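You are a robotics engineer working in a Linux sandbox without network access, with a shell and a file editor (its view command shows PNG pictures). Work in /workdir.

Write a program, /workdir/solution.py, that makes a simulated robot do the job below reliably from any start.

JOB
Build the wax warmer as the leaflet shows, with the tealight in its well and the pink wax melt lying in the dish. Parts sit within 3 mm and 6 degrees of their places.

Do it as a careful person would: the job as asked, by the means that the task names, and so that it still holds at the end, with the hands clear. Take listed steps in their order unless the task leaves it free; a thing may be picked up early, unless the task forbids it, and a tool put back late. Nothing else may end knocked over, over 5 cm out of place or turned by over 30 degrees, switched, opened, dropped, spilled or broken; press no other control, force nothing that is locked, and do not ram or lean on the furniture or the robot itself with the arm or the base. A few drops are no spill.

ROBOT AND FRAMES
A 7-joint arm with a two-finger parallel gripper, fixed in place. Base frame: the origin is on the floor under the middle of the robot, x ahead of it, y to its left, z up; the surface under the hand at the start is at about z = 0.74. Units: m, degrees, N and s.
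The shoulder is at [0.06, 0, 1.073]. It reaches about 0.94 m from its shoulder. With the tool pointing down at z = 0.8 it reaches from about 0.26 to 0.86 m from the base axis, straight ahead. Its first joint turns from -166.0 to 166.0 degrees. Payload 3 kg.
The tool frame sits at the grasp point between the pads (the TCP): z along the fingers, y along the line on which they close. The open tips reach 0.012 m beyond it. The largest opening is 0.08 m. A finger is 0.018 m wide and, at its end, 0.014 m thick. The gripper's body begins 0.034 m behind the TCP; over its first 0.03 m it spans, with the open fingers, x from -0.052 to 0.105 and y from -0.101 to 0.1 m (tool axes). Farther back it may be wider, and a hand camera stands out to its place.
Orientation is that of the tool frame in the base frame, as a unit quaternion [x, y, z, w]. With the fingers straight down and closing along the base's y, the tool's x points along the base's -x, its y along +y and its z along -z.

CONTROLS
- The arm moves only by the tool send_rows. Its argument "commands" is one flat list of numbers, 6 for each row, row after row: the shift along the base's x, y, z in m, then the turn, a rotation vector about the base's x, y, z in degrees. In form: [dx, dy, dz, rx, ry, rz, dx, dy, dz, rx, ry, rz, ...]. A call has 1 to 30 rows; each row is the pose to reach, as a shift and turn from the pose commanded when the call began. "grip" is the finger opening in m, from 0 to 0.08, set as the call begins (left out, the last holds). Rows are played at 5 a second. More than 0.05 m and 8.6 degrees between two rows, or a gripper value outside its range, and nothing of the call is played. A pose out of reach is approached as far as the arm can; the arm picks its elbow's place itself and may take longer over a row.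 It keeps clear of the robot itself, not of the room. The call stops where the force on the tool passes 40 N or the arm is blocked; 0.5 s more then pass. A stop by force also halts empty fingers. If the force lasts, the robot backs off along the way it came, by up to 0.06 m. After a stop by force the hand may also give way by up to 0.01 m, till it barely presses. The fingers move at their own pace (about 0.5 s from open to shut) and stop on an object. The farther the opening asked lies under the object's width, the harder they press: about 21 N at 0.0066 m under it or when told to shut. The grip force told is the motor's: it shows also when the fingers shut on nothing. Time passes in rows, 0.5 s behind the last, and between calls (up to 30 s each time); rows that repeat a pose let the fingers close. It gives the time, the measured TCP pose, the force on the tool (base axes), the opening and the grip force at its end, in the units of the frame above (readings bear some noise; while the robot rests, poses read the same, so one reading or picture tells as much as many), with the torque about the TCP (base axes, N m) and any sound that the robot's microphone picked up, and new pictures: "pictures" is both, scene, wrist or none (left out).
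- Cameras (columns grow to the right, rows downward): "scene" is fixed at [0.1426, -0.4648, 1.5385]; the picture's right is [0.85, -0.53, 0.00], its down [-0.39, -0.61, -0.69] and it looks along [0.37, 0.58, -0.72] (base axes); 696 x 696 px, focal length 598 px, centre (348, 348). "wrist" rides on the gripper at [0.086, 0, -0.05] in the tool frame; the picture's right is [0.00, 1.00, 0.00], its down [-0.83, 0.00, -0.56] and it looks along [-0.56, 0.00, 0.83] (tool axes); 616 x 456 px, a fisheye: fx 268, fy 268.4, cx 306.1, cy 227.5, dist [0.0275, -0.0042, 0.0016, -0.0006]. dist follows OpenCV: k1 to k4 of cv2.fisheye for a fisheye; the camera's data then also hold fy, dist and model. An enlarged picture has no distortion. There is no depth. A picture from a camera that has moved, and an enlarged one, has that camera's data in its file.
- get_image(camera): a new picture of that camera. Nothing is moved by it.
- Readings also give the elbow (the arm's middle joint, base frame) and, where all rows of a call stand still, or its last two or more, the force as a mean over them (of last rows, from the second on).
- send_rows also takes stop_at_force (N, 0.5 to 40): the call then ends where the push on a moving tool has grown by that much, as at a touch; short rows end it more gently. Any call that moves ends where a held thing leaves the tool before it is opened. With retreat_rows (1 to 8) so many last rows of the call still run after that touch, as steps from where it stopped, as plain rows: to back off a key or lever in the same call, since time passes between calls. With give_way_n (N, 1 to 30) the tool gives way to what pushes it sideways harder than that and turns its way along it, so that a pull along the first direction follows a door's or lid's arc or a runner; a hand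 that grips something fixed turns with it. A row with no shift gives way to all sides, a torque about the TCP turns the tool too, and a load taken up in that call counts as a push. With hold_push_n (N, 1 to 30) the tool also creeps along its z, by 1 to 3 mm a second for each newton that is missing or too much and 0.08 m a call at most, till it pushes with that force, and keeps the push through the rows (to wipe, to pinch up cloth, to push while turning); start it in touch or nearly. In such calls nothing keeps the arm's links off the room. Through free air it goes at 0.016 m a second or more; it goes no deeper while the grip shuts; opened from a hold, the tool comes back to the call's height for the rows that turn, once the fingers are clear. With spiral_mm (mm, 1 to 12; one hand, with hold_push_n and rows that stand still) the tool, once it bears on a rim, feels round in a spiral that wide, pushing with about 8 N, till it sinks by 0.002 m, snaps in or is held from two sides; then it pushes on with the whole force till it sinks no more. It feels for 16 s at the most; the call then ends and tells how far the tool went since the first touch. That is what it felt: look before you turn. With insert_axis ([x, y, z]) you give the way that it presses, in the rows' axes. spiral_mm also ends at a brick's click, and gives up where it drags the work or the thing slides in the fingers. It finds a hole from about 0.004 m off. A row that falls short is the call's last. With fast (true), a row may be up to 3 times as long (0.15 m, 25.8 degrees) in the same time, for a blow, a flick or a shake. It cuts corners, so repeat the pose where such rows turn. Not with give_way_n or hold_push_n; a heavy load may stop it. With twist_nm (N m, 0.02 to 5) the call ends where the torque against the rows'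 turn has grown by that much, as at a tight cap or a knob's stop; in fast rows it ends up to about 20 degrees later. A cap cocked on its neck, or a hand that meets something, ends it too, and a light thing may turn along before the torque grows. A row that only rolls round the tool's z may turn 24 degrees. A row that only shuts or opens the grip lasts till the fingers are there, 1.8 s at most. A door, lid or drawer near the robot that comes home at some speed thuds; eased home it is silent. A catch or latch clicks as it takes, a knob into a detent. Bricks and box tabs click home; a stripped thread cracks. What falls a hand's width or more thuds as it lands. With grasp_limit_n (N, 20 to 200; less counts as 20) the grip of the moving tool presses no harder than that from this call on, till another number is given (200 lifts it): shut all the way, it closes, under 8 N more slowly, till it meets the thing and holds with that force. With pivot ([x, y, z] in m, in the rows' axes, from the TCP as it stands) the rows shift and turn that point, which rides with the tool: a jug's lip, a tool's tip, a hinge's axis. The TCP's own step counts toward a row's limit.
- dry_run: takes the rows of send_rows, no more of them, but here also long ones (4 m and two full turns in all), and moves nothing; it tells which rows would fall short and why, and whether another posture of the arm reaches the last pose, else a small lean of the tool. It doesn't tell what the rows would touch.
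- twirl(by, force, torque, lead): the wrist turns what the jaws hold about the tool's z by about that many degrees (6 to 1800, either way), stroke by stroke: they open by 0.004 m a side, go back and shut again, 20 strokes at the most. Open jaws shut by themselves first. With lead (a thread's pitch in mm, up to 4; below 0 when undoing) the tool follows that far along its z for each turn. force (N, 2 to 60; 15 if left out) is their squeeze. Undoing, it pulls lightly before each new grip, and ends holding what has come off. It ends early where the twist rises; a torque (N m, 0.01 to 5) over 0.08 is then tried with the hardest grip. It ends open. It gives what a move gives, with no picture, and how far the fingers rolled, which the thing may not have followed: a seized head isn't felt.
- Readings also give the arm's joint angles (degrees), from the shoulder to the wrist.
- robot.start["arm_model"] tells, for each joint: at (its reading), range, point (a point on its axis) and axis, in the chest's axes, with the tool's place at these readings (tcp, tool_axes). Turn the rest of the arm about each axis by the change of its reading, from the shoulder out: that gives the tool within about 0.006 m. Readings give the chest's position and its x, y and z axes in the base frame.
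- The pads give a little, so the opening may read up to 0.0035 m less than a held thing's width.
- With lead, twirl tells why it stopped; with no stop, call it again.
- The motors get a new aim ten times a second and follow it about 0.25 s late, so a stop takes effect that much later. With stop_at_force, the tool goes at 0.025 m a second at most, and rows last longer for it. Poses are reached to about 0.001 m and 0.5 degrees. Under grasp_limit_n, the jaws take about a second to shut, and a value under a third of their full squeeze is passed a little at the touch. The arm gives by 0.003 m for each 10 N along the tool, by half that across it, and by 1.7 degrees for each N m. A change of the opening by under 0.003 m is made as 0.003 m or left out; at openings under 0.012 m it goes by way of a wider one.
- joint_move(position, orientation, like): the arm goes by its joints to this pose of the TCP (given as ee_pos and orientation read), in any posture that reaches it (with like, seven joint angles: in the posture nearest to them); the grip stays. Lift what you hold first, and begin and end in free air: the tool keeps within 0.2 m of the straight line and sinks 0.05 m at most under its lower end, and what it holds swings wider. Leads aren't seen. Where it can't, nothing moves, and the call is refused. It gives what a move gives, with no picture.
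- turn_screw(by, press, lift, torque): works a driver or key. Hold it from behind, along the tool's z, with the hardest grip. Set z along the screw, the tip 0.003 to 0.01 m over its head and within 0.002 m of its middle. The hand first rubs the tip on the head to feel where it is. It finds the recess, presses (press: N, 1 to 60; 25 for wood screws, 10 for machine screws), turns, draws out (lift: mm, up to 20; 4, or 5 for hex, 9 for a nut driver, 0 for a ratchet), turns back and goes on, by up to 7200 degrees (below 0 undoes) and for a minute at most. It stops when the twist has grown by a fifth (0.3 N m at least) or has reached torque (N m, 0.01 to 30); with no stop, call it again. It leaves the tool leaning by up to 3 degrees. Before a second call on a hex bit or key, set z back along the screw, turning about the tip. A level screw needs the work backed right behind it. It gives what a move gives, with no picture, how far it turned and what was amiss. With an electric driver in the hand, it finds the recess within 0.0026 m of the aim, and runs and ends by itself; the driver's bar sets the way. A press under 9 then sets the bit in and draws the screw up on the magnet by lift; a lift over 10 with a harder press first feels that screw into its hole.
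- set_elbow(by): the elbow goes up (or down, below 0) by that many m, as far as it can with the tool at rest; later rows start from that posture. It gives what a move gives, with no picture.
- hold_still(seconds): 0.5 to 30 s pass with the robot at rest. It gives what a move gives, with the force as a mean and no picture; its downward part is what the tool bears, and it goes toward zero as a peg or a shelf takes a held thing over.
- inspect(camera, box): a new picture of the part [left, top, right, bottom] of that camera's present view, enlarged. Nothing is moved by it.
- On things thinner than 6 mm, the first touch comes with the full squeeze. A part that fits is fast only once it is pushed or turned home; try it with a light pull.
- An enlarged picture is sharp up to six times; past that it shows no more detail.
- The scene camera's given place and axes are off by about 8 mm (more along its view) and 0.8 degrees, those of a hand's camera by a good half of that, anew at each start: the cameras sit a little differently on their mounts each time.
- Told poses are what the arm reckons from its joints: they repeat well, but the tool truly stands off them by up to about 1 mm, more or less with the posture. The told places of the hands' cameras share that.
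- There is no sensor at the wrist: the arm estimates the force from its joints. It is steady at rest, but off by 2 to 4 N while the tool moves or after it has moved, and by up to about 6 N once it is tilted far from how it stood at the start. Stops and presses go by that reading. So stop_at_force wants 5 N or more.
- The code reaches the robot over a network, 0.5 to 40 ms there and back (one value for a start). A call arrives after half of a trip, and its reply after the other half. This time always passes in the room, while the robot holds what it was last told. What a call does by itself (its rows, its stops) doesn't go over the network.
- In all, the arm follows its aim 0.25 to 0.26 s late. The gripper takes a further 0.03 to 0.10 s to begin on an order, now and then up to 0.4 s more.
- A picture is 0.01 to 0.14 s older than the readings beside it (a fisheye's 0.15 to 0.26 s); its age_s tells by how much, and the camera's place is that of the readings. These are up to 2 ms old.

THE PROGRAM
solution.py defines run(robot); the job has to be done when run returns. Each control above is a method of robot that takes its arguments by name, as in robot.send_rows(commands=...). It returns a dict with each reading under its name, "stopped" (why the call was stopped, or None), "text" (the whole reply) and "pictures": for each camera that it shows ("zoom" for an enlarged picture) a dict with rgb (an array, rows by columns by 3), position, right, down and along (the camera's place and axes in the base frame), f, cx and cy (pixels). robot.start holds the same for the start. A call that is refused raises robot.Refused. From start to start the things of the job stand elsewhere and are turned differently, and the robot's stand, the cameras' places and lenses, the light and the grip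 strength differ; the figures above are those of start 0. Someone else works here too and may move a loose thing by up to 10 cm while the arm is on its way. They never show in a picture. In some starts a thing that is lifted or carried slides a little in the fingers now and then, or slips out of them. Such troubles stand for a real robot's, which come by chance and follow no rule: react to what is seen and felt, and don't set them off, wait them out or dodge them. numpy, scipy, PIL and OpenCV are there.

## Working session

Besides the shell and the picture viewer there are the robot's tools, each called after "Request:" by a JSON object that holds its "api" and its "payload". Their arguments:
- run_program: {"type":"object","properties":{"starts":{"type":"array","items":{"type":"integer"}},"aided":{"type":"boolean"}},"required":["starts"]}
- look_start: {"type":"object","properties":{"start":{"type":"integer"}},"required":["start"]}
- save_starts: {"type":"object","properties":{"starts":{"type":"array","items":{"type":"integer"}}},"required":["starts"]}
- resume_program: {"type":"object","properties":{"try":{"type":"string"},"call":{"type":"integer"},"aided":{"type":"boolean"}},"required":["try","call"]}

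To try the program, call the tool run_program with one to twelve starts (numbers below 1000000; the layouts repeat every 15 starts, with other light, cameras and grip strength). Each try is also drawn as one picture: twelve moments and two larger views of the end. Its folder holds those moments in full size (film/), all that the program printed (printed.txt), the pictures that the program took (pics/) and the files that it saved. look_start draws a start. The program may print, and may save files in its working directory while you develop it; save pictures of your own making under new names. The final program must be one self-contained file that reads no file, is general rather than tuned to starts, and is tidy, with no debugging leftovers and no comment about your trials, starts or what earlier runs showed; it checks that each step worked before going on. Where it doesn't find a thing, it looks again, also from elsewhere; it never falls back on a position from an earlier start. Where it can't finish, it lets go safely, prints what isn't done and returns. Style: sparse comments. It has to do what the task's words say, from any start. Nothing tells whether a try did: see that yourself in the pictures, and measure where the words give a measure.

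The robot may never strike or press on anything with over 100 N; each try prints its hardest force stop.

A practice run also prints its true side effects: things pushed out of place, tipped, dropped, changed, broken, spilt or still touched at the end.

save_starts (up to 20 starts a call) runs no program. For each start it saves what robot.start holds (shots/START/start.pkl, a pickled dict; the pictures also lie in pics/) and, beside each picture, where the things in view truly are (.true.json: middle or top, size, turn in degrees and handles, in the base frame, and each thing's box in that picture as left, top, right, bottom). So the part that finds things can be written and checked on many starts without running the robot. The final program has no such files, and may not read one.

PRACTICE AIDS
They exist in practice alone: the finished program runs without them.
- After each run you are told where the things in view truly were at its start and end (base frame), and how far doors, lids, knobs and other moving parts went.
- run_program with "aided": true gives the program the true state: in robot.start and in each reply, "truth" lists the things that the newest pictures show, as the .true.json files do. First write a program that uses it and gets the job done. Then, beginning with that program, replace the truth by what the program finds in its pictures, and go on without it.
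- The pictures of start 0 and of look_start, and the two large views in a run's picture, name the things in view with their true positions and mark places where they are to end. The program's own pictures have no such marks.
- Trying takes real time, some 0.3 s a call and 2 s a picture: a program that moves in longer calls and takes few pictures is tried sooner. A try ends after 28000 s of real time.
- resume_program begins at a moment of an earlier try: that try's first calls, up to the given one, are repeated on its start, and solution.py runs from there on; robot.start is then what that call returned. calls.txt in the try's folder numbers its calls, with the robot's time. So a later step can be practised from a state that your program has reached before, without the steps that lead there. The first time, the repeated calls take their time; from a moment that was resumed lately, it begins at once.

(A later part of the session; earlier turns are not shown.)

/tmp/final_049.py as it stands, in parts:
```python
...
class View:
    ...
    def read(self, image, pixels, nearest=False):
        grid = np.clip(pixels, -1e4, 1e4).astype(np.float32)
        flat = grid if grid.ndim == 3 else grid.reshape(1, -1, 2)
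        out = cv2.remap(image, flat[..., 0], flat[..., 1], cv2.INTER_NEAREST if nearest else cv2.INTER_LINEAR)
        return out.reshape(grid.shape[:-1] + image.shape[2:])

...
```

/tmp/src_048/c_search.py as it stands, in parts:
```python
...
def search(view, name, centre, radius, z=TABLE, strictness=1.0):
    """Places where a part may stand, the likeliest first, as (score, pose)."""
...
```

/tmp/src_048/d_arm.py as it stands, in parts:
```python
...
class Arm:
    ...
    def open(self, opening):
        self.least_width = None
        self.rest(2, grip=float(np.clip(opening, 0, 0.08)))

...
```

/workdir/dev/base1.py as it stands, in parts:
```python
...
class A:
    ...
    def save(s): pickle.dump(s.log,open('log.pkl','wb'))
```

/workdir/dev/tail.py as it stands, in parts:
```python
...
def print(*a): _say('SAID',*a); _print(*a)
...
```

```bash
cd /workdir && python3 - <<'P'
import glob,os,numpy as np
from PIL import Image,ImageDraw
def sheet(items,out,cols,size=(300,222)):
    rows=-(-len(items)//cols); S=Image.new('RGB',(cols*size[0],rows*size[1]))
    for i,(f,t) in enumerate(items):
        im=Image.open(f).convert('RGB'); im.thumbnail(size); ImageDraw.Draw(im).text((3,3),t,fill=(255,255,0)); S.paste(im,(i%cols*size[0],i//cols*size[1]))
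    S.save(out)
items=[]
for r in sorted(glob.glob('runs/049_*')):
    seq=''.join('m' if l.split()[3]=='send_rows' else 'z' if l.split()[3]=='inspect' else 'w' for l in open(r+'/calls.txt'))
    pics=[p for p in sorted(glob.glob(r+'/pics/*.png')) if not os.path.basename(p).startswith('000')]
    idx=[i for i,c in enumerate(seq) if c!='m']; assert len(idx)==len(pics)
    k=seq.index('zwmmmzwmmmwmm'); items.append((pics[idx.index(k)],r[-3:]))
    if r.endswith('128'):
        j=seq.index('mmmmmmmmwmw'); a=idx.index(j+8); ev=[(p,'128 '+os.path.basename(p)) for p in pics[a-2:a+8]]
sheet(items,'a.png',4); sheet(ev,'b.png',5)
P
sed -n '146,170p' runs/049_start128/calls.txt | tr '\n' ';'
```

```text
146 196.8 s inspect;147 197.9 s send_rows;148 201.9 s send_rows;149 203.6 s send_rows;150 203.6 s inspect;151 205.6 s send_rows;152 205.6 s inspect;153 206.9 s send_rows;154 208.6 s send_rows;155 210.3 s send_rows;156 212.4 s send_rows;157 213.7 s send_rows;158 214.8 s send_rows;159 217.1 s send_rows;160 219.5 s send_rows;161 219.5 s get_image;162 223.7 s send_rows;163 223.7 s get_image;164 226.8 s send_rows;165 226.8 s inspect;166 231.0 s send_rows;167 231.0 s inspect;168 233.3 s send_rows;169 235.4 s send_rows;170 235.4 s inspect;
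```

View /workdir/a.png

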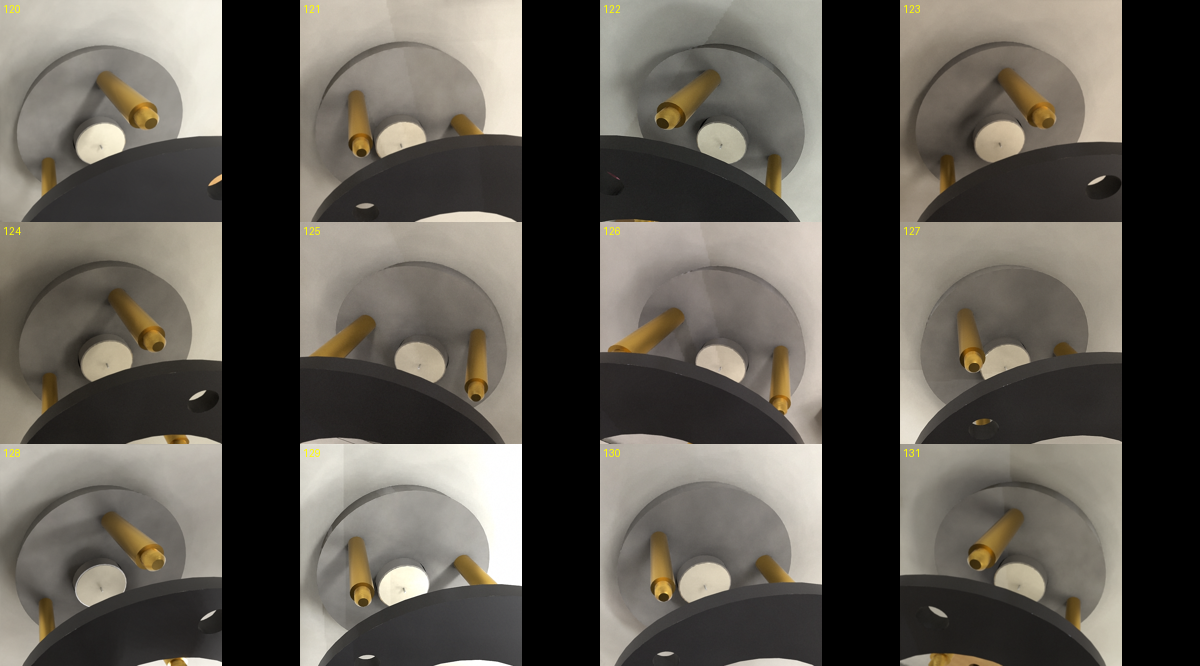

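View /workdir/b.png

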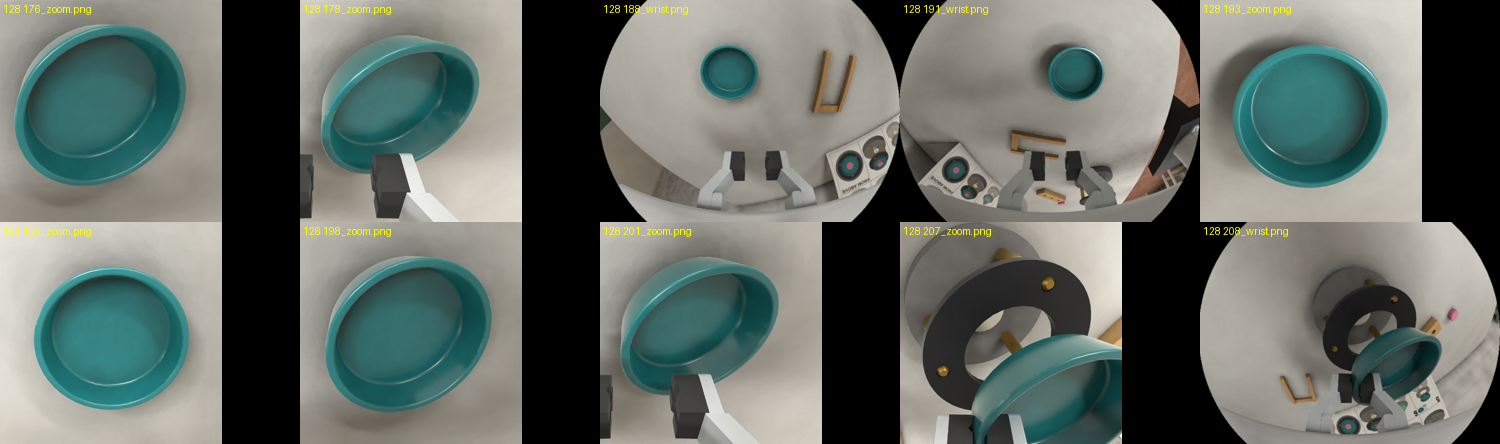

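```bash
cd /workdir && python3 - <<'P'
import glob,os,re
from PIL import Image,ImageDraw
items=[]
for r in sorted(glob.glob('runs/049_*')):
    seq=''.join('m' if l.split()[3]=='send_rows' else 'z' if l.split()[3]=='inspect' else 'w' for l in open(r+'/calls.txt'))
    pics=[p for p in sorted(glob.glob(r+'/pics/*.png')) if not os.path.basename(p).startswith('000')]
    idx=[i for i,c in enumerate(seq) if c!='m']
    k=re.search('zwmmmzwmmmwmm(zwz|zz|zwmmzwz)m',seq).end()-2; items.append((pics[idx.index(k)],r[-3:]))
size=(300,300); S=Image.new('RGB',(1200,900))
for i,(f,t) in enumerate(items):
    im=Image.open(f).convert('RGB'); im.thumbnail(size); ImageDraw.Draw(im).text((3,3),t,fill=(255,255,0)); S.paste(im,(i%4*300,i//4*300))
S.save('a.png')
P
cat > solution.py <<'P'
def run(robot):
    print(robot.start['text'])
P
```

```text
(no output)
```

View /workdir/a.png

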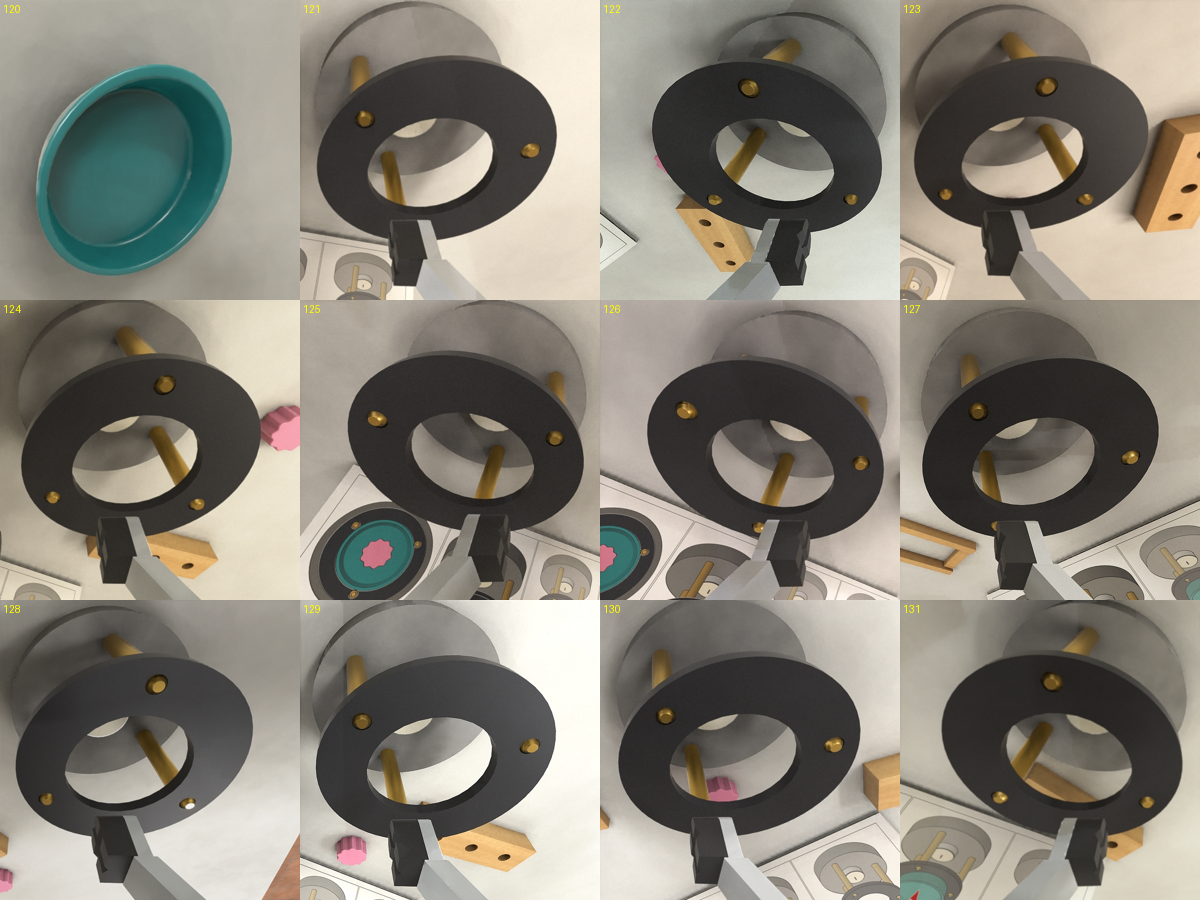

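Request:
{"api": "resume_program", "payload": {"try": "049_start128", "call": 157}}

```text
start 128: the program ran to its end; ended at 214 s after 0 calls; force stops 0; side effects: none; picture: runs/050_start128/film.png
truly, at the start (base frame, m): warmer foot middle [0.48, 0.004, 0.751], turned 44.0 degrees; brass post middle [0.634, 0.159, 0.788], turned -64.0 degrees; brass post middle [0.653, 0.118, 0.788], turned -64.0 degrees; brass post middle [0.673, 0.078, 0.788], turned -64.0 degrees; tealight middle [0.715, -0.026, 0.748], turned -81.0 degrees; dish ring middle [0.611, -0.209, 0.755], turned -97.0 degrees; wax dish middle [0.535, -0.347, 0.755], turned 122.0 degrees; wax melt middle [0.639, 0.253, 0.748], turned 75.0 degrees; ring rest middle [0.611, -0.209, 0.746], turned -117.0 degrees; post holder middle [0.653, 0.118, 0.751], turned -64.0 degrees
truly, at the end (base frame, m): warmer foot middle [0.48, 0.004, 0.751], turned 44.0 degrees; brass post middle [0.448, 0.037, 0.789], turned -104.0 degrees; brass post middle [0.467, -0.04, 0.789], turned -45.0 degrees; brass post middle [0.525, 0.015, 0.789], turned -44.0 degrees; tealight middle [0.48, 0.004, 0.764], turned -82.0 degrees; dish ring middle [0.48, 0.004, 0.827], turned -76.0 degrees; wax dish middle [0.495, -0.358, 0.755], turned 105.0 degrees; wax melt middle [0.639, 0.253, 0.748], turned 75.0 degrees; ring rest middle [0.607, -0.206, 0.746], turned -119.0 degrees
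time: 213.7
ee_pos: [0.4988, -0.3613, 0.871]
orientation: [0.524, 0.842, 0.111, 0.071]
wrist_force: [-0.1, 0.9, 1.0]
ft_torque: [-0.21, -0.15, -0.12]
grip_width: 0.0
finger_force: 25.2
joint angles: [-35.1, 19.7, -5.8, 126.3, 31.0, 31.6, -2.9]
elbow: [0.2051, -0.112, 1.3429]
joints allow a turn about the tool's z of: [130.0, -270.0]
chest position: [0.0001, 0.0001, 1.0729]
chest axes: [[1.0, 0.0, 0.0], [0.0, 1.0, -0.0001], [0.0, 0.0001, 1.0]]
stopped in row 4: the held thing left the tool; the commanded pose is now the measured one
```

```bash
cd /workdir && cp /tmp/final_049.py solution.py && cmp solution.py runs/049_start128/solution.py && echo restored
```

```text
restored
```

Request:
{"api": "run_program", "payload": {"starts": [132,133,134,2037,4513,9014,31005,52021,77777,123458,600004,999999]}}

```text
start 132: the program ran to its end; ended at 283 s after 208 calls; force stops 0; side effects: none; picture: runs/051_start132/film.png
truly, at the start (base frame, m): warmer foot middle [0.447, 0.557, 0.751], turned -50.0 degrees; brass post middle [0.194, 0.696, 0.788], turned -28.0 degrees; brass post middle [0.234, 0.674, 0.788], turned -28.0 degrees; brass post middle [0.273, 0.653, 0.788], turned -28.0 degrees; tealight middle [0.291, 0.791, 0.748], turned -128.0 degrees; dish ring middle [0.528, 0.35, 0.755], turned -33.0 degrees; wax dish middle [0.737, 0.375, 0.755], turned -35.0 degrees; wax melt middle [0.348, 0.675, 0.748], turned 25.0 degrees; ring rest middle [0.528, 0.35, 0.746], turned -53.0 degrees
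truly, at the end (base frame, m): warmer foot middle [0.447, 0.557, 0.751], turned -50.0 degrees; brass post middle [0.455, 0.512, 0.789], turned -18.0 degrees; brass post middle [0.404, 0.573, 0.789], turned -89.0 degrees; dish ring middle [0.448, 0.557, 0.827], turned -50.0 degrees; wax dish middle [0.447, 0.556, 0.836], turned -16.0 degrees; wax melt middle [0.447, 0.557, 0.841], turned 96.0 degrees; leaflet middle [0.656, 0.74, 0.873], turned -56.0 degrees; ring rest middle [0.527, 0.349, 0.746], turned -53.0 degrees; post holder middle [0.234, 0.675, 0.751], turned -28.0 degrees

start 133: the program ran to its end; ended at 258 s after 202 calls; force stops 0; side effects: none; picture: runs/051_start133/film.png
truly, at the start (base frame, m): warmer foot middle [0.626, 0.04, 0.751], turned 165.0 degrees; brass post middle [0.614, 0.291, 0.788], turned -91.0 degrees; brass post middle [0.613, 0.246, 0.788], turned -91.0 degrees; brass post middle [0.611, 0.201, 0.788], turned -91.0 degrees; tealight middle [0.461, 0.01, 0.748], turned -69.0 degrees; dish ring middle [0.525, -0.143, 0.755], turned -85.0 degrees; wax dish middle [0.62, -0.327, 0.755], turned -166.0 degrees; wax melt middle [0.531, 0.176, 0.748], turned -170.0 degrees; ring rest middle [0.525, -0.142, 0.746], turned -105.0 degrees
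truly, at the end (base frame, m): warmer foot middle [0.626, 0.04, 0.751], turned 165.0 degrees; brass post middle [0.594, 0.073, 0.789], turned -133.0 degrees; brass post middle [0.614, -0.004, 0.789], turned -132.0 degrees; brass post middle [0.671, 0.051, 0.789], turned -132.0 degrees; tealight middle [0.627, 0.04, 0.764], turned -69.0 degrees; dish ring middle [0.626, 0.039, 0.827], turned -75.0 degrees; wax dish middle [0.626, 0.04, 0.835], turned -137.0 degrees; wax melt middle [0.626, 0.039, 0.841], turned -160.0 degrees; leaflet middle [0.84, -0.04, 0.873], turned -85.0 degrees; post holder middle [0.613, 0.246, 0.751], turned -91.0 degrees; ring rest middle [0.52, -0.14, 0.746], turned -106.0 degrees

start 134: the program ran to its end; ended at 274 s after 206 calls; force stops 0; side effects: none; picture: runs/051_start134/film.png
truly, at the start (base frame, m): warmer foot middle [0.55, 0.093, 0.751], turned 47.0 degrees; brass post middle [0.554, 0.351, 0.788], turned -72.0 degrees; brass post middle [0.568, 0.308, 0.788], turned -72.0 degrees; brass post middle [0.582, 0.266, 0.788], turned -72.0 degrees; tealight middle [0.733, 0.116, 0.748], turned 39.0 degrees; dish ring middle [0.677, -0.133, 0.755], turned -99.0 degrees; wax dish middle [0.837, -0.219, 0.755], turned 2.0 degrees; wax melt middle [0.752, 0.214, 0.748], turned -68.0 degrees; ring rest middle [0.677, -0.133, 0.746], turned -119.0 degrees
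truly, at the end (base frame, m): warmer foot middle [0.55, 0.093, 0.751], turned 47.0 degrees; brass post middle [0.517, 0.124, 0.789], turned -111.0 degrees; brass post middle [0.539, 0.048, 0.789], turned -122.0 degrees; tealight middle [0.55, 0.092, 0.764], turned 39.0 degrees; dish ring middle [0.55, 0.092, 0.827], turned -74.0 degrees; wax dish middle [0.55, 0.091, 0.836], turned 31.0 degrees; wax melt middle [0.55, 0.093, 0.841], turned -72.0 degrees; post holder middle [0.568, 0.308, 0.751], turned -72.0 degrees; ring rest middle [0.672, -0.129, 0.746], turned -121.0 degrees; leaflet middle [0.924, 0.119, 0.873], turned -91.0 degrees

start 2037: the program ran to its end; ended at 307 s after 223 calls; force stops 0; side effects: none; picture: runs/051_start2037/film.png
truly, at the start (base frame, m): warmer foot middle [0.447, 0.557, 0.751], turned -50.0 degrees; brass post middle [0.194, 0.696, 0.788], turned -28.0 degrees; brass post middle [0.234, 0.674, 0.788], turned -28.0 degrees; brass post middle [0.273, 0.653, 0.788], turned -28.0 degrees; tealight middle [0.291, 0.791, 0.748], turned -128.0 degrees; dish ring middle [0.528, 0.35, 0.755], turned -33.0 degrees; wax dish middle [0.737, 0.375, 0.755], turned -35.0 degrees; wax melt middle [0.348, 0.675, 0.748], turned 25.0 degrees; post holder middle [0.234, 0.674, 0.751], turned -28.0 degrees
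truly, at the end (base frame, m): warmer foot middle [0.447, 0.557, 0.751], turned -50.0 degrees; brass post middle [0.455, 0.512, 0.789], turned -18.0 degrees; brass post middle [0.404, 0.573, 0.789], turned -79.0 degrees; dish ring middle [0.448, 0.557, 0.827], turned 69.0 degrees; wax dish middle [0.448, 0.556, 0.836], turned -7.0 degrees; wax melt middle [0.448, 0.558, 0.841], turned 89.0 degrees; leaflet middle [0.656, 0.74, 0.873], turned -56.0 degrees; ring rest middle [0.524, 0.344, 0.746], turned -51.0 degrees; post holder middle [0.234, 0.675, 0.751], turned -29.0 degrees

start 4513: the program ran to its end; ended at 255 s after 196 calls; force stops 0; side effects: none; picture: runs/051_start4513/film.png
truly, at the start (base frame, m): warmer foot middle [0.626, 0.04, 0.751], turned 165.0 degrees; brass post middle [0.614, 0.291, 0.788], turned -91.0 degrees; brass post middle [0.613, 0.246, 0.788], turned -91.0 degrees; brass post middle [0.611, 0.201, 0.788], turned -91.0 degrees; tealight middle [0.461, 0.01, 0.748], turned -69.0 degrees; dish ring middle [0.525, -0.143, 0.755], turned -85.0 degrees; wax dish middle [0.62, -0.327, 0.755], turned -166.0 degrees; wax melt middle [0.531, 0.176, 0.748], turned -170.0 degrees; post holder middle [0.613, 0.246, 0.751], turned -91.0 degrees
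truly, at the end (base frame, m): warmer foot middle [0.626, 0.04, 0.751], turned 165.0 degrees; brass post middle [0.594, 0.073, 0.789], turned -132.0 degrees; brass post middle [0.614, -0.004, 0.789], turned -132.0 degrees; tealight middle [0.627, 0.04, 0.764], turned -69.0 degrees; dish ring middle [0.626, 0.04, 0.827], turned -75.0 degrees; wax dish middle [0.625, 0.039, 0.836], turned -138.0 degrees; wax melt middle [0.626, 0.039, 0.841], turned -160.0 degrees; leaflet middle [0.84, -0.04, 0.873], turned -85.0 degrees; post holder middle [0.613, 0.246, 0.751], turned -91.0 degrees; ring rest middle [0.52, -0.14, 0.746], turned -106.0 degrees

start 9014: the program ran to its end; ended at 258 s after 196 calls; force stops 0; side effects: none; picture: runs/051_start9014/film.png
truly, at the start (base frame, m): warmer foot middle [0.55, 0.092, 0.751], turned 47.0 degrees; brass post middle [0.554, 0.351, 0.788], turned -72.0 degrees; brass post middle [0.568, 0.308, 0.788], turned -72.0 degrees; brass post middle [0.582, 0.265, 0.788], turned -72.0 degrees; tealight middle [0.733, 0.116, 0.748], turned 39.0 degrees; dish ring middle [0.676, -0.133, 0.755], turned -99.0 degrees; wax dish middle [0.837, -0.219, 0.755], turned 2.0 degrees; wax melt middle [0.753, 0.214, 0.748], turned -68.0 degrees; ring rest middle [0.676, -0.133, 0.746], turned -119.0 degrees
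truly, at the end (base frame, m): warmer foot middle [0.55, 0.092, 0.751], turned 47.0 degrees; brass post middle [0.517, 0.124, 0.789], turned -111.0 degrees; brass post middle [0.54, 0.048, 0.789], turned -122.0 degrees; brass post middle [0.594, 0.105, 0.789], turned -112.0 degrees; tealight middle [0.55, 0.092, 0.764], turned 39.0 degrees; dish ring middle [0.55, 0.092, 0.827], turned -73.0 degrees; wax dish middle [0.55, 0.091, 0.836], turned 31.0 degrees; wax melt middle [0.55, 0.091, 0.841], turned -78.0 degrees; post holder middle [0.568, 0.308, 0.751], turned -72.0 degrees; ring rest middle [0.676, -0.133, 0.746], turned -120.0 degrees; leaflet middle [0.924, 0.118, 0.873], turned -92.0 degrees

start 31005: the program ran to its end; ended at 255 s after 195 calls; force stops 0; side effects: none; picture: runs/051_start31005/film.png
truly, at the start (base frame, m): warmer foot middle [0.61, 0.127, 0.751], turned -4.0 degrees; brass post middle [0.613, 0.352, 0.788], turned -92.0 degrees; brass post middle [0.612, 0.307, 0.788], turned -92.0 degrees; brass post middle [0.61, 0.263, 0.788], turned -92.0 degrees; tealight middle [0.399, 0.253, 0.748], turned -8.0 degrees; dish ring middle [0.54, -0.023, 0.755], turned -88.0 degrees; wax dish middle [0.624, -0.266, 0.755], turned -76.0 degrees; wax melt middle [0.711, 0.236, 0.748], turned -39.0 degrees; ring rest middle [0.54, -0.022, 0.746], turned -108.0 degrees; leaflet middle [0.867, 0.077, 0.873], turned -93.0 degrees; post holder middle [0.612, 0.307, 0.751], turned -92.0 degrees
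truly, at the end (base frame, m): warmer foot middle [0.61, 0.127, 0.751], turned -4.0 degrees; brass post middle [0.569, 0.107, 0.789], turned -112.0 degrees; brass post middle [0.614, 0.173, 0.789], turned -52.0 degrees; tealight middle [0.61, 0.127, 0.764], turned -38.0 degrees; dish ring middle [0.61, 0.127, 0.827], turned -125.0 degrees; wax dish middle [0.61, 0.128, 0.836], turned -35.0 degrees; wax melt middle [0.61, 0.128, 0.841], turned -39.0 degrees; ring rest middle [0.536, -0.019, 0.746], turned -110.0 degrees; post holder middle [0.612, 0.307, 0.751], turned -92.0 degrees; leaflet middle [0.867, 0.077, 0.873], turned -93.0 degrees

start 52021: the program ran to its end; ended at 262 s after 199 calls; force stops 0; side effects: none; picture: runs/051_start52021/film.png
truly, at the start (base frame, m): warmer foot middle [0.499, 0.612, 0.751], turned -40.0 degrees; brass post middle [0.31, 0.554, 0.788], turned -24.0 degrees; brass post middle [0.351, 0.536, 0.788], turned -24.0 degrees; brass post middle [0.392, 0.517, 0.788], turned -24.0 degrees; tealight middle [0.281, 0.698, 0.748], turned 176.0 degrees; dish ring middle [0.644, 0.466, 0.755], turned 2.0 degrees; wax dish middle [0.766, 0.358, 0.755], turned 133.0 degrees; wax melt middle [0.256, 0.808, 0.748], turned 23.0 degrees
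truly, at the end (base frame, m): warmer foot middle [0.499, 0.612, 0.751], turned -40.0 degrees; brass post middle [0.515, 0.569, 0.789], turned 26.0 degrees; brass post middle [0.454, 0.62, 0.789], turned 6.0 degrees; tealight middle [0.499, 0.611, 0.764], turned 166.0 degrees; dish ring middle [0.499, 0.612, 0.827], turned 80.0 degrees; wax dish middle [0.499, 0.611, 0.836], turned 163.0 degrees; wax melt middle [0.499, 0.612, 0.842], turned 4.0 degrees; post holder middle [0.351, 0.536, 0.751], turned -24.0 degrees; ring rest middle [0.643, 0.466, 0.746], turned -18.0 degrees; leaflet middle [0.779, 0.734, 0.873], turned -43.0 degrees

start 77777: the program ran to its end; ended at 294 s after 217 calls; force stops 0; side effects: none; picture: runs/051_start77777/film.png
truly, at the start (base frame, m): warmer foot middle [0.319, 0.53, 0.751], turned -140.0 degrees; brass post middle [0.271, 0.796, 0.788], turned -50.0 degrees; brass post middle [0.3, 0.761, 0.788], turned -50.0 degrees; brass post middle [0.329, 0.727, 0.788], turned -50.0 degrees; tealight middle [0.184, 0.727, 0.748], turned 137.0 degrees; dish ring middle [0.5, 0.429, 0.755], turned -24.0 degrees; wax dish middle [0.625, 0.302, 0.755], turned -50.0 degrees; wax melt middle [0.382, 0.662, 0.748], turned -135.0 degrees; ring rest middle [0.5, 0.429, 0.746], turned -44.0 degrees
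truly, at the end (base frame, m): warmer foot middle [0.319, 0.53, 0.751], turned -140.0 degrees; brass post middle [0.274, 0.522, 0.789], turned -102.0 degrees; brass post middle [0.349, 0.494, 0.789], turned -30.0 degrees; tealight middle [0.319, 0.53, 0.764], turned 142.0 degrees; dish ring middle [0.319, 0.53, 0.827], turned -20.0 degrees; wax dish middle [0.318, 0.529, 0.836], turned -9.0 degrees; wax melt middle [0.318, 0.53, 0.841], turned -165.0 degrees; ring rest middle [0.5, 0.429, 0.746], turned -44.0 degrees; post holder middle [0.3, 0.761, 0.751], turned -50.0 degrees; leaflet middle [0.604, 0.793, 0.873], turned -43.0 degrees

start 123458: the program ran to its end; ended at 282 s after 209 calls; force stops 0; side effects: none; picture: runs/051_start123458/film.png
truly, at the start (base frame, m): warmer foot middle [0.48, 0.004, 0.751], turned 44.0 degrees; brass post middle [0.634, 0.158, 0.788], turned -64.0 degrees; brass post middle [0.653, 0.118, 0.788], turned -64.0 degrees; brass post middle [0.673, 0.077, 0.788], turned -64.0 degrees; tealight middle [0.715, -0.026, 0.748], turned -81.0 degrees; dish ring middle [0.611, -0.209, 0.755], turned -97.0 degrees; wax dish middle [0.535, -0.347, 0.755], turned 122.0 degrees; wax melt middle [0.639, 0.252, 0.748], turned 75.0 degrees; post holder middle [0.653, 0.118, 0.751], turned -64.0 degrees
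truly, at the end (base frame, m): warmer foot middle [0.48, 0.004, 0.751], turned 44.0 degrees; brass post middle [0.448, 0.037, 0.789], turned -104.0 degrees; brass post middle [0.467, -0.04, 0.789], turned -45.0 degrees; brass post middle [0.525, 0.015, 0.789], turned -30.0 degrees; tealight middle [0.48, 0.004, 0.764], turned -71.0 degrees; dish ring middle [0.48, 0.004, 0.827], turned -76.0 degrees; wax dish middle [0.479, 0.004, 0.835], turned 152.0 degrees; wax melt middle [0.48, 0.004, 0.841], turned 25.0 degrees; post holder middle [0.653, 0.118, 0.751], turned -64.0 degrees; ring rest middle [0.607, -0.204, 0.746], turned -119.0 degrees

start 600004: the program ran to its end; ended at 262 s after 198 calls; force stops 0; side effects: none; picture: runs/051_start600004/film.png
truly, at the start (base frame, m): warmer foot middle [0.557, 0.088, 0.751], turned -4.0 degrees; brass post middle [0.685, 0.293, 0.788], turned -81.0 degrees; brass post middle [0.692, 0.248, 0.788], turned -81.0 degrees; brass post middle [0.699, 0.204, 0.788], turned -81.0 degrees; tealight middle [0.699, 0.015, 0.748], turned 11.0 degrees; dish ring middle [0.52, -0.069, 0.755], turned -74.0 degrees; wax dish middle [0.609, -0.322, 0.755], turned 98.0 degrees; wax melt middle [0.511, 0.232, 0.748], turned -165.0 degrees; ring rest middle [0.52, -0.069, 0.746], turned -94.0 degrees
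truly, at the end (base frame, m): warmer foot middle [0.557, 0.088, 0.751], turned -4.0 degrees; brass post middle [0.516, 0.068, 0.789], turned -90.0 degrees; brass post middle [0.561, 0.134, 0.789], turned -61.0 degrees; tealight middle [0.557, 0.088, 0.764], turned 21.0 degrees; dish ring middle [0.558, 0.088, 0.827], turned -124.0 degrees; wax dish middle [0.557, 0.088, 0.835], turned 128.0 degrees; wax melt middle [0.557, 0.088, 0.841], turned -115.0 degrees; ring rest middle [0.515, -0.068, 0.746], turned -95.0 degrees; post holder middle [0.692, 0.248, 0.751], turned -81.0 degrees; leaflet middle [0.897, 0.021, 0.873], turned -93.0 degrees

start 999999: the program ran to its end; ended at 260 s after 197 calls; force stops 0; side effects: none; picture: runs/051_start999999/film.png
truly, at the start (base frame, m): warmer foot middle [0.399, 0.541, 0.751], turned -136.0 degrees; brass post middle [0.285, 0.747, 0.788], turned -30.0 degrees; brass post middle [0.324, 0.724, 0.788], turned -30.0 degrees; brass post middle [0.363, 0.701, 0.788], turned -30.0 degrees; tealight middle [0.268, 0.572, 0.748], turned -37.0 degrees; dish ring middle [0.535, 0.42, 0.755], turned 4.0 degrees; wax dish middle [0.69, 0.328, 0.755], turned -98.0 degrees; wax melt middle [0.453, 0.737, 0.748], turned 11.0 degrees; ring rest middle [0.535, 0.42, 0.746], turned -16.0 degrees
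truly, at the end (base frame, m): warmer foot middle [0.399, 0.541, 0.751], turned -136.0 degrees; brass post middle [0.354, 0.529, 0.789], turned -71.0 degrees; brass post middle [0.431, 0.507, 0.79], turned -70.0 degrees; brass post middle [0.411, 0.585, 0.79], turned -70.0 degrees; tealight middle [0.399, 0.54, 0.764], turned -6.0 degrees; dish ring middle [0.399, 0.541, 0.827], turned 104.0 degrees; wax dish middle [0.399, 0.54, 0.836], turned -69.0 degrees; wax melt middle [0.4, 0.539, 0.842], turned 32.0 degrees; ring rest middle [0.534, 0.419, 0.746], turned -15.0 degrees; post holder middle [0.324, 0.724, 0.751], turned -30.0 degrees; leaflet middle [0.588, 0.815, 0.873], turned -42.0 degrees
```

```bash
cd /workdir && cmp solution.py /tmp/final_049.py && cat > dev/sheet.py <<'P'
import glob,os,re
from PIL import Image,ImageDraw
def load(r):
    seq=''.join('m' if l.split()[3]=='send_rows' else 'z' if l.split()[3]=='inspect' else 'w' for l in open(r+'/calls.txt'))
    pics=[p for p in sorted(glob.glob(r+'/pics/*.png')) if not os.path.basename(p).startswith('000')]
    return seq,dict(zip([i for i,c in enumerate(seq) if c!='m'],pics))
def sheet(items,out,cols,size=(300,300)):
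    rows=-(-len(items)//cols); S=Image.new('RGB',(cols*size[0],rows*size[1]))
    for i,(f,t) in enumerate(items):
        im=Image.open(f).convert('RGB'); im.thumbnail(size); ImageDraw.Draw(im).text((3,3),t,fill=(255,0,0)); S.paste(im,(i%cols*size[0],i//cols*size[1]))
    S.save(out)
P
python3 - <<'P'
exec(open('dev/sheet.py').read())
for r in sorted(glob.glob('runs/051_*'))+['runs/049_start120']:
    print(r[14:].rjust(6),os.path.getsize(r+'/printed.txt'),load(r)[0][19:])
P
```

```text
123458 0 mmmzmzmmmmmzwmmmzwmmmmmzzmmzmwmmmmmwwmwmmmmwmmmmwwmmmwwzmmmmmwzmmzmzmmmmmzwmmmzwzmmmmmzzmmzmzmmmmmzwmmmzwzmmmmmzzmmzmzmwmmmmmzwmmmzwmmmwmmzzmmmzmzmmmmmzwmmmzwmmmmzzmmzmzmmmmmzwmmmzwmmmmzzzzm
   132 0 mmzmzmmmmmmzwmmmzwmmmmmzzmwmwmzmzzmmzwzmzmzmmmmmzwmmmwwzmmmmmzzmmzmzmmmmmzwmmmzwzmmmmmzzmmzmzmmmmmzwmmmzwzmmmmmzzmmzmzmwmmmmmzwmmmzwmmmwmmzzmmzmzmmmmmzwmmmzwmmmmzzmmzmzmmmmmzwmmmzwmmmmzzzzm
   133 0 mmmzmzmmmmmzwmmmzwmmmmmzzmmzmzmmmmmwwmmmwwzmmmmmzzmmzmzmmmmmzwmmmzwzmmmmmzzmmzmzmmmmmzwmmmzwzmmmmmzzmmzmzmwmmmmmzwmmmzwmmmwmmzzmmmzmzwwmzmzmmmmmzwmmmzwmmmmzzmmzmzmmmmmzwmmmzwmmmmzzzzm
   134 0 mmmzmzmmmmmzwmmmzwmmmmmzzmmzmzmmmmmwwmwmmmmwwmmmwwzmmmmmwzmmzmzmmmmmzwmmmzwzmmmmmzzmmzmzmmmmmzwmmmzwzmmmmmzzmmzmzmzmwmmmmmzwmmmzwmmmwmmzzmmmzmzmmmmmzwmmmzwmmmmzzmmzmzmmmmmzwmmmzwmmmmzzzzm
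  2037 0 mmzmzmmmmmmzwmmmzwmmmmmzzmmzmzmmmmmwwmmmwwzmmmmmzzmmzmzmmmmmzwmwmmmmmmmwmwmzmzmmzmzmmmmmzwmmmzwzmmmmmzzmmzmzmmmmmzwmmmzwzmmmmmzzmmzmzmwmmmmmzwmmmzwmmmwmmzzmmzmzmmmmmzwmmmzwmmmmzzmmzmzmmmmmzwmmmzwmmmmzzzzm
 31005 0 mmmzmzmmmmmzwmmmwwmmmmmzzmmzmzmmmmmwwmmmwwzmmmmmwzmmzmzmmmmmwwmmmwwzmmmmmzzmmzmwmmmmmzwmmmzwzmmmmmzzmmzmzmwmmmmmzwmmmzwmmmwmmzzmmzmzmmmmmzwmmmzwmmmmzzmmzmzmmmmmzwmmmzwmmmmzzzzm
  4513 0 mmmzmzmmmmmzwmmmzwmmmmmzzmmzmzmmmmmwwmmmwwzmmmmmzzmmzmzmmmmmzwmmmzwzmmmmmzzmmzmzmmmmmzwmmmzwzmmmmmzzmmzmzmwmmmmmzwmmmzwmmmwmmzzmmmzmzmmmmmzwmmmzwmmmmzzmmzmzmmmmmzwmmmzwmmmmzzzzm
 52021 0 mmmzmzmmmmmzwmmmzwmmmmmzzmmzmzmmmmmwwmmmwwzmmmmmwzmmzmzmmmmmzwmmmzwzmmmmmzzmmzmzmmmmmzwmmmzwzmmmmmzzmmzmzmwmmmmmzwmmmzwmmmwmmzzmmzwzmzmzmmmmmzwmmmzwmmmmzzmmzmzmmmmmzwmmmzwmmmmzzzzm
600004 0 mmmzmzmmmmmzwmmmzwmmmmmzzmmzwzmzmmmmmwwmmmwwzmmmmmwzmmzmzmmmmmwwmmmwwzmmmmmwzmmzmzmmmmmzwmmmzwzmmmmmzzmmzmzmwmmmmmzwmmmzwmmmwmmzzmmzmzmmmmmzwmmmzwmmmmzwzmmzmzmmmmmzwmmmzwmmmmzzzzm
 77777 0 mmmzmzmmmmmmmmwmwmzmzmmzmzmmmmmzwmmmwwmmmmmzzmmzmzmmmmmwwmmmwwzmmmmmwzmmzmzmmmmmzwmmmzwzmmmmmzzmmwmwmmmmmzwmmmzwzmmmmmzzmmzmmzmwmmmmmzwmmmzwmmmwmmzwmmmzmzmmmmmzwmmmzwmmmmzzmmzmzmmmmmzwmmmzwmmmmzzzzm
  9014 0 mmmzmzmmmmmzwmmmzwmmmmmzzmmzmzmmmmmwwmmmwwzmmmmmzzmmzmzmmmmmzwmmmzwzmmmmmzzmmzmzmmmmmzwmmmzwzmmmmmzzmmzmzmwmmmmmzwmmmzwmmmwmmzzmmmzmzmmmmmzwmmmzwmmmmzzmmzmzmmmmmzwmmmzwmmmmzzzzm
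999999 0 mmmzmzmmmmmzwmmmzwmmmmmzzmmzmzmmmmmwwmmmwwzmmmmmwzmmzmzmmmmmzwmmmzwzmmmmmzzmmzmzmmmmmzwmmmzwzmmmmmzzmmzmzmzmwmmmmmzwmmmzwmmmwmmzzmmzmzmmmmmzwmmmzwmmmmzzmmzmzmmmmmzwmmmzwmmmmzzzzm
   120 0 mmmzmzmmmmmzwmmmwwmmmmmzzmmzmzmmmmmwwmwmmmmwwmmmwwzmmmmmwzmmzmzmmmmmwwmmmwwzmmmmmwzmmwmwmmmmmzwmmmzwzmmmmmzzmmzmzmwmmmmmzwmmmzwmmmwmmzwmmzwzmzmzmmmmmzwmmmzwmmmmzzmmzmzmmmmmzwmmmzwmmmmzzzzm
```

```bash
cd /workdir && python3 - <<'P'
exec(open('dev/sheet.py').read())
ring,teal,ev=[],[],[]
for r in sorted(glob.glob('runs/051_*'))+['runs/049_start120']:
    seq,p=load(r); n=r[14:]
    k=seq.index('zwmmmzwmmmwmm'); teal.append((p[k],n))
    j=seq.index('m',k+13)-1; ring.append((p[j],n))
    if n=='2037':
        a=seq.index('zwmwmmmmmmmwmwmzmz'); ev+=[(p[i],n+' call %d'%(i+1)) for i in range(a,a+18) if i in p][1:7]
    if n=='77777':
        a=seq.index('zmmmmmmmmwmwmzmz'); ev+=[(p[i],n+' call %d'%(i+1)) for i in range(a,a+20) if i in p][:6]
sheet(ring+[t for t in teal if t[1] in('132','2037')],'a.png',5,(280,280)); sheet(ev,'b.png',6,(280,220))
P
```

```text
(no output)
```

View /workdir/a.png

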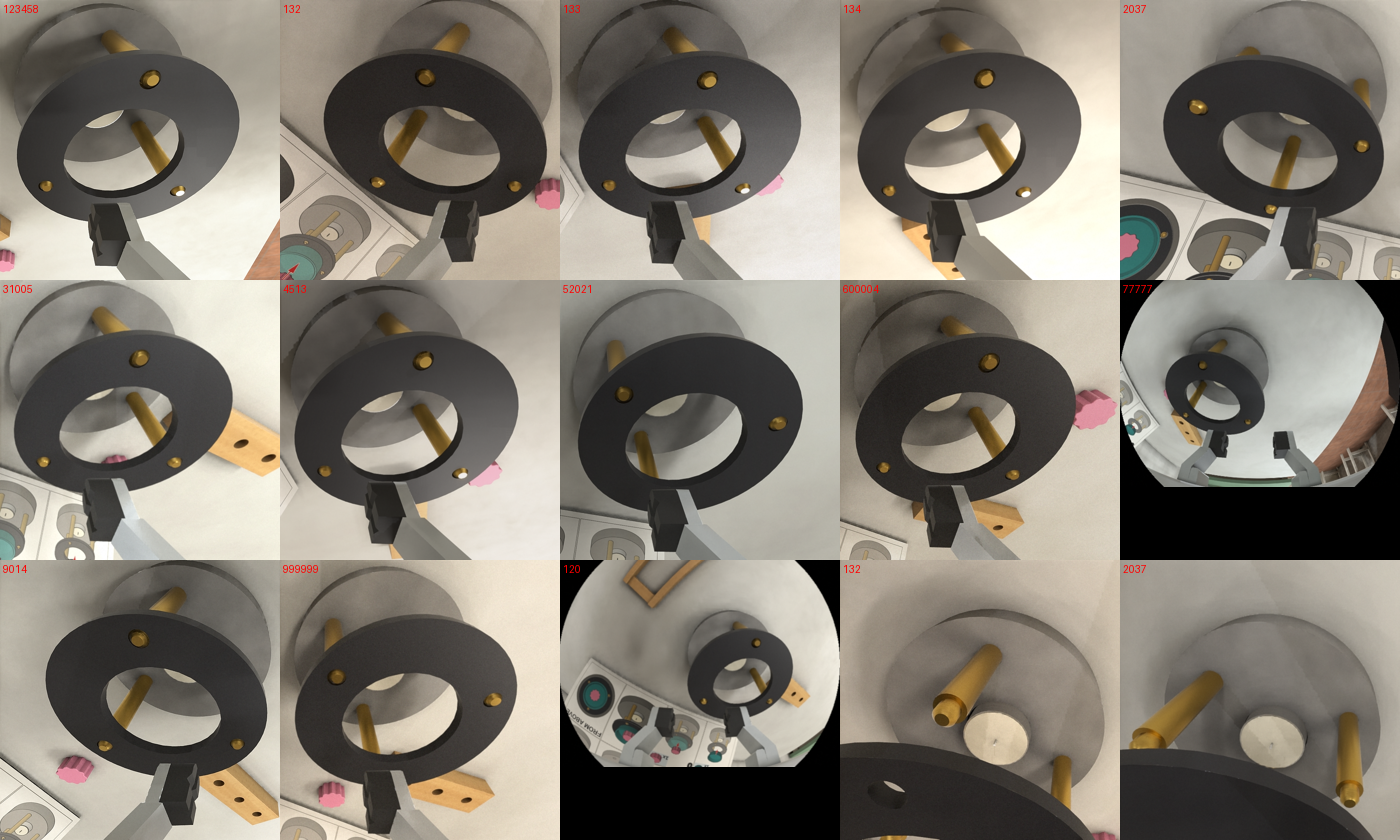

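View /workdir/b.png

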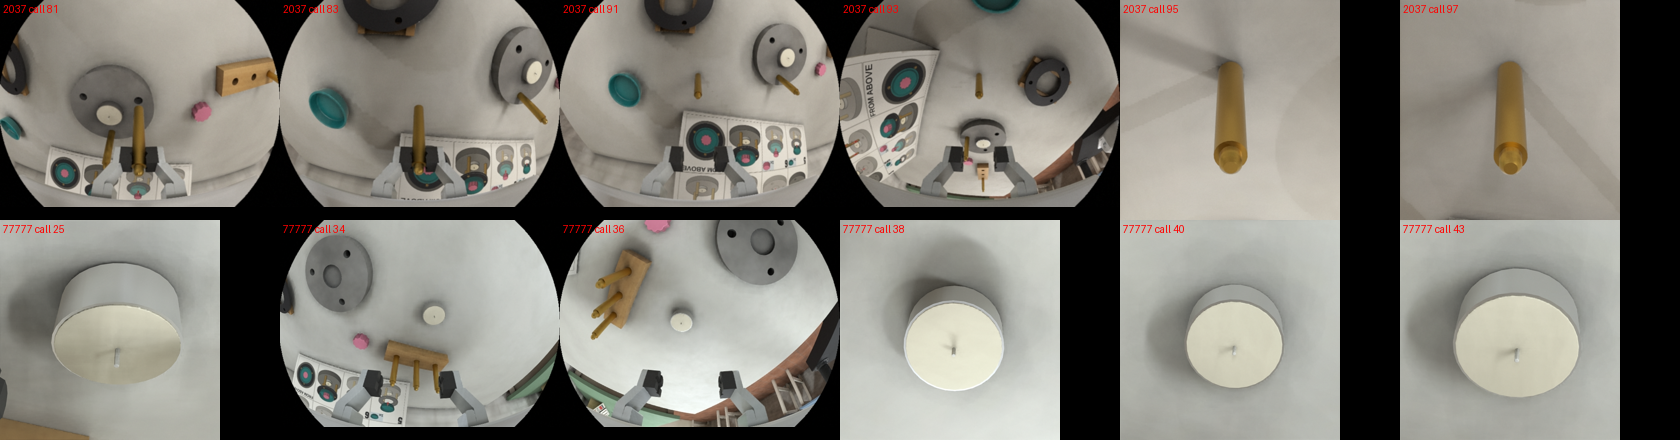

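```bash
cd /workdir && sed -n '80,91p' runs/051_start2037/calls.txt | tr '\n' ';'; echo; sed -n '25,34p' runs/051_start77777/calls.txt | tr '\n' ';'; cat > solution.py <<'P'
def run(robot):
    s = robot.start
    print(s['ee_pos'], s['grip_width'], s['stopped'])
P
```

```text
80 119.7 s inspect;81 119.7 s get_image;82 123.9 s send_rows;83 123.9 s get_image;84 125.1 s send_rows;85 125.9 s send_rows;86 130.1 s send_rows;87 131.4 s send_rows;88 132.6 s send_rows;89 134.9 s send_rows;90 136.0 s send_rows;91 136.1 s get_image;
25 42.1 s inspect;26 43.3 s send_rows;27 44.6 s send_rows;28 47.1 s send_rows;29 49.2 s send_rows;30 51.7 s send_rows;31 52.8 s send_rows;32 55.1 s send_rows;33 56.2 s send_rows;34 56.2 s get_image;
```

Request:
{"api": "resume_program", "payload": {"try": "051_start2037", "call": 87}}

```text
start 2037: the program ran to its end; ended at 131 s after 0 calls; force stops 0; side effects: none; picture: runs/052_start2037/film.png
truly, at the start (base frame, m): warmer foot middle [0.447, 0.557, 0.751], turned -50.0 degrees; brass post middle [0.194, 0.696, 0.788], turned -28.0 degrees; brass post middle [0.234, 0.674, 0.788], turned -28.0 degrees; brass post middle [0.273, 0.653, 0.788], turned -28.0 degrees; tealight middle [0.291, 0.791, 0.748], turned -128.0 degrees; dish ring middle [0.528, 0.35, 0.755], turned -33.0 degrees; wax dish middle [0.737, 0.375, 0.755], turned -35.0 degrees; wax melt middle [0.348, 0.675, 0.748], turned 25.0 degrees; post holder middle [0.234, 0.674, 0.751], turned -28.0 degrees
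truly, at the end (base frame, m): warmer foot middle [0.447, 0.557, 0.751], turned -50.0 degrees; brass post middle [0.611, 0.476, 0.783], turned -80.0 degrees; brass post middle [0.483, 0.587, 0.789], turned -78.0 degrees; tealight middle [0.448, 0.557, 0.764], turned 52.0 degrees; dish ring middle [0.528, 0.35, 0.755], turned -33.0 degrees; wax dish middle [0.737, 0.375, 0.755], turned -35.0 degrees; wax melt middle [0.348, 0.675, 0.748], turned 25.0 degrees; ring rest middle [0.528, 0.35, 0.746], turned -53.0 degrees; leaflet middle [0.656, 0.74, 0.873], turned -56.0 degrees
[0.6098, 0.4769, 0.9026] 0.0 stopped in row 4: the held thing left the tool; the commanded pose is now the measured one
```

Request:
{"api": "resume_program", "payload": {"try": "051_start77777", "call": 30}}

```text
start 77777: the program ran to its end; ended at 52 s after 0 calls; force stops 0; side effects: none; picture: runs/053_start77777/film.png
truly, at the start (base frame, m): warmer foot middle [0.319, 0.53, 0.751], turned -140.0 degrees; brass post middle [0.271, 0.796, 0.788], turned -50.0 degrees; brass post middle [0.3, 0.761, 0.788], turned -50.0 degrees; brass post middle [0.329, 0.727, 0.788], turned -50.0 degrees; tealight middle [0.184, 0.727, 0.748], turned 137.0 degrees; dish ring middle [0.5, 0.429, 0.755], turned -24.0 degrees; wax dish middle [0.625, 0.302, 0.755], turned -50.0 degrees; wax melt middle [0.382, 0.662, 0.748], turned -135.0 degrees; ring rest middle [0.5, 0.429, 0.746], turned -44.0 degrees
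truly, at the end (base frame, m): warmer foot middle [0.319, 0.53, 0.751], turned -140.0 degrees; brass post middle [0.271, 0.796, 0.788], turned -50.0 degrees; brass post middle [0.3, 0.761, 0.788], turned -50.0 degrees; brass post middle [0.329, 0.727, 0.788], turned -50.0 degrees; tealight middle [0.217, 0.679, 0.748], turned 142.0 degrees; dish ring middle [0.5, 0.429, 0.755], turned -24.0 degrees; wax dish middle [0.625, 0.302, 0.755], turned -50.0 degrees; wax melt middle [0.382, 0.662, 0.748], turned -135.0 degrees; post holder middle [0.3, 0.761, 0.751], turned -50.0 degrees; ring rest middle [0.5, 0.429, 0.746], turned -44.0 degrees; leaflet middle [0.604, 0.793, 0.873], turned -43.0 degrees
[0.2369, 0.6495, 0.8713] 0.0077 stopped in row 8: the held thing left the tool; the commanded pose is now the measured one
```

```bash
cd /workdir && cp /tmp/final_049.py solution.py && cmp solution.py runs/051_start2037/solution.py && echo restored
```

```text
restored
```

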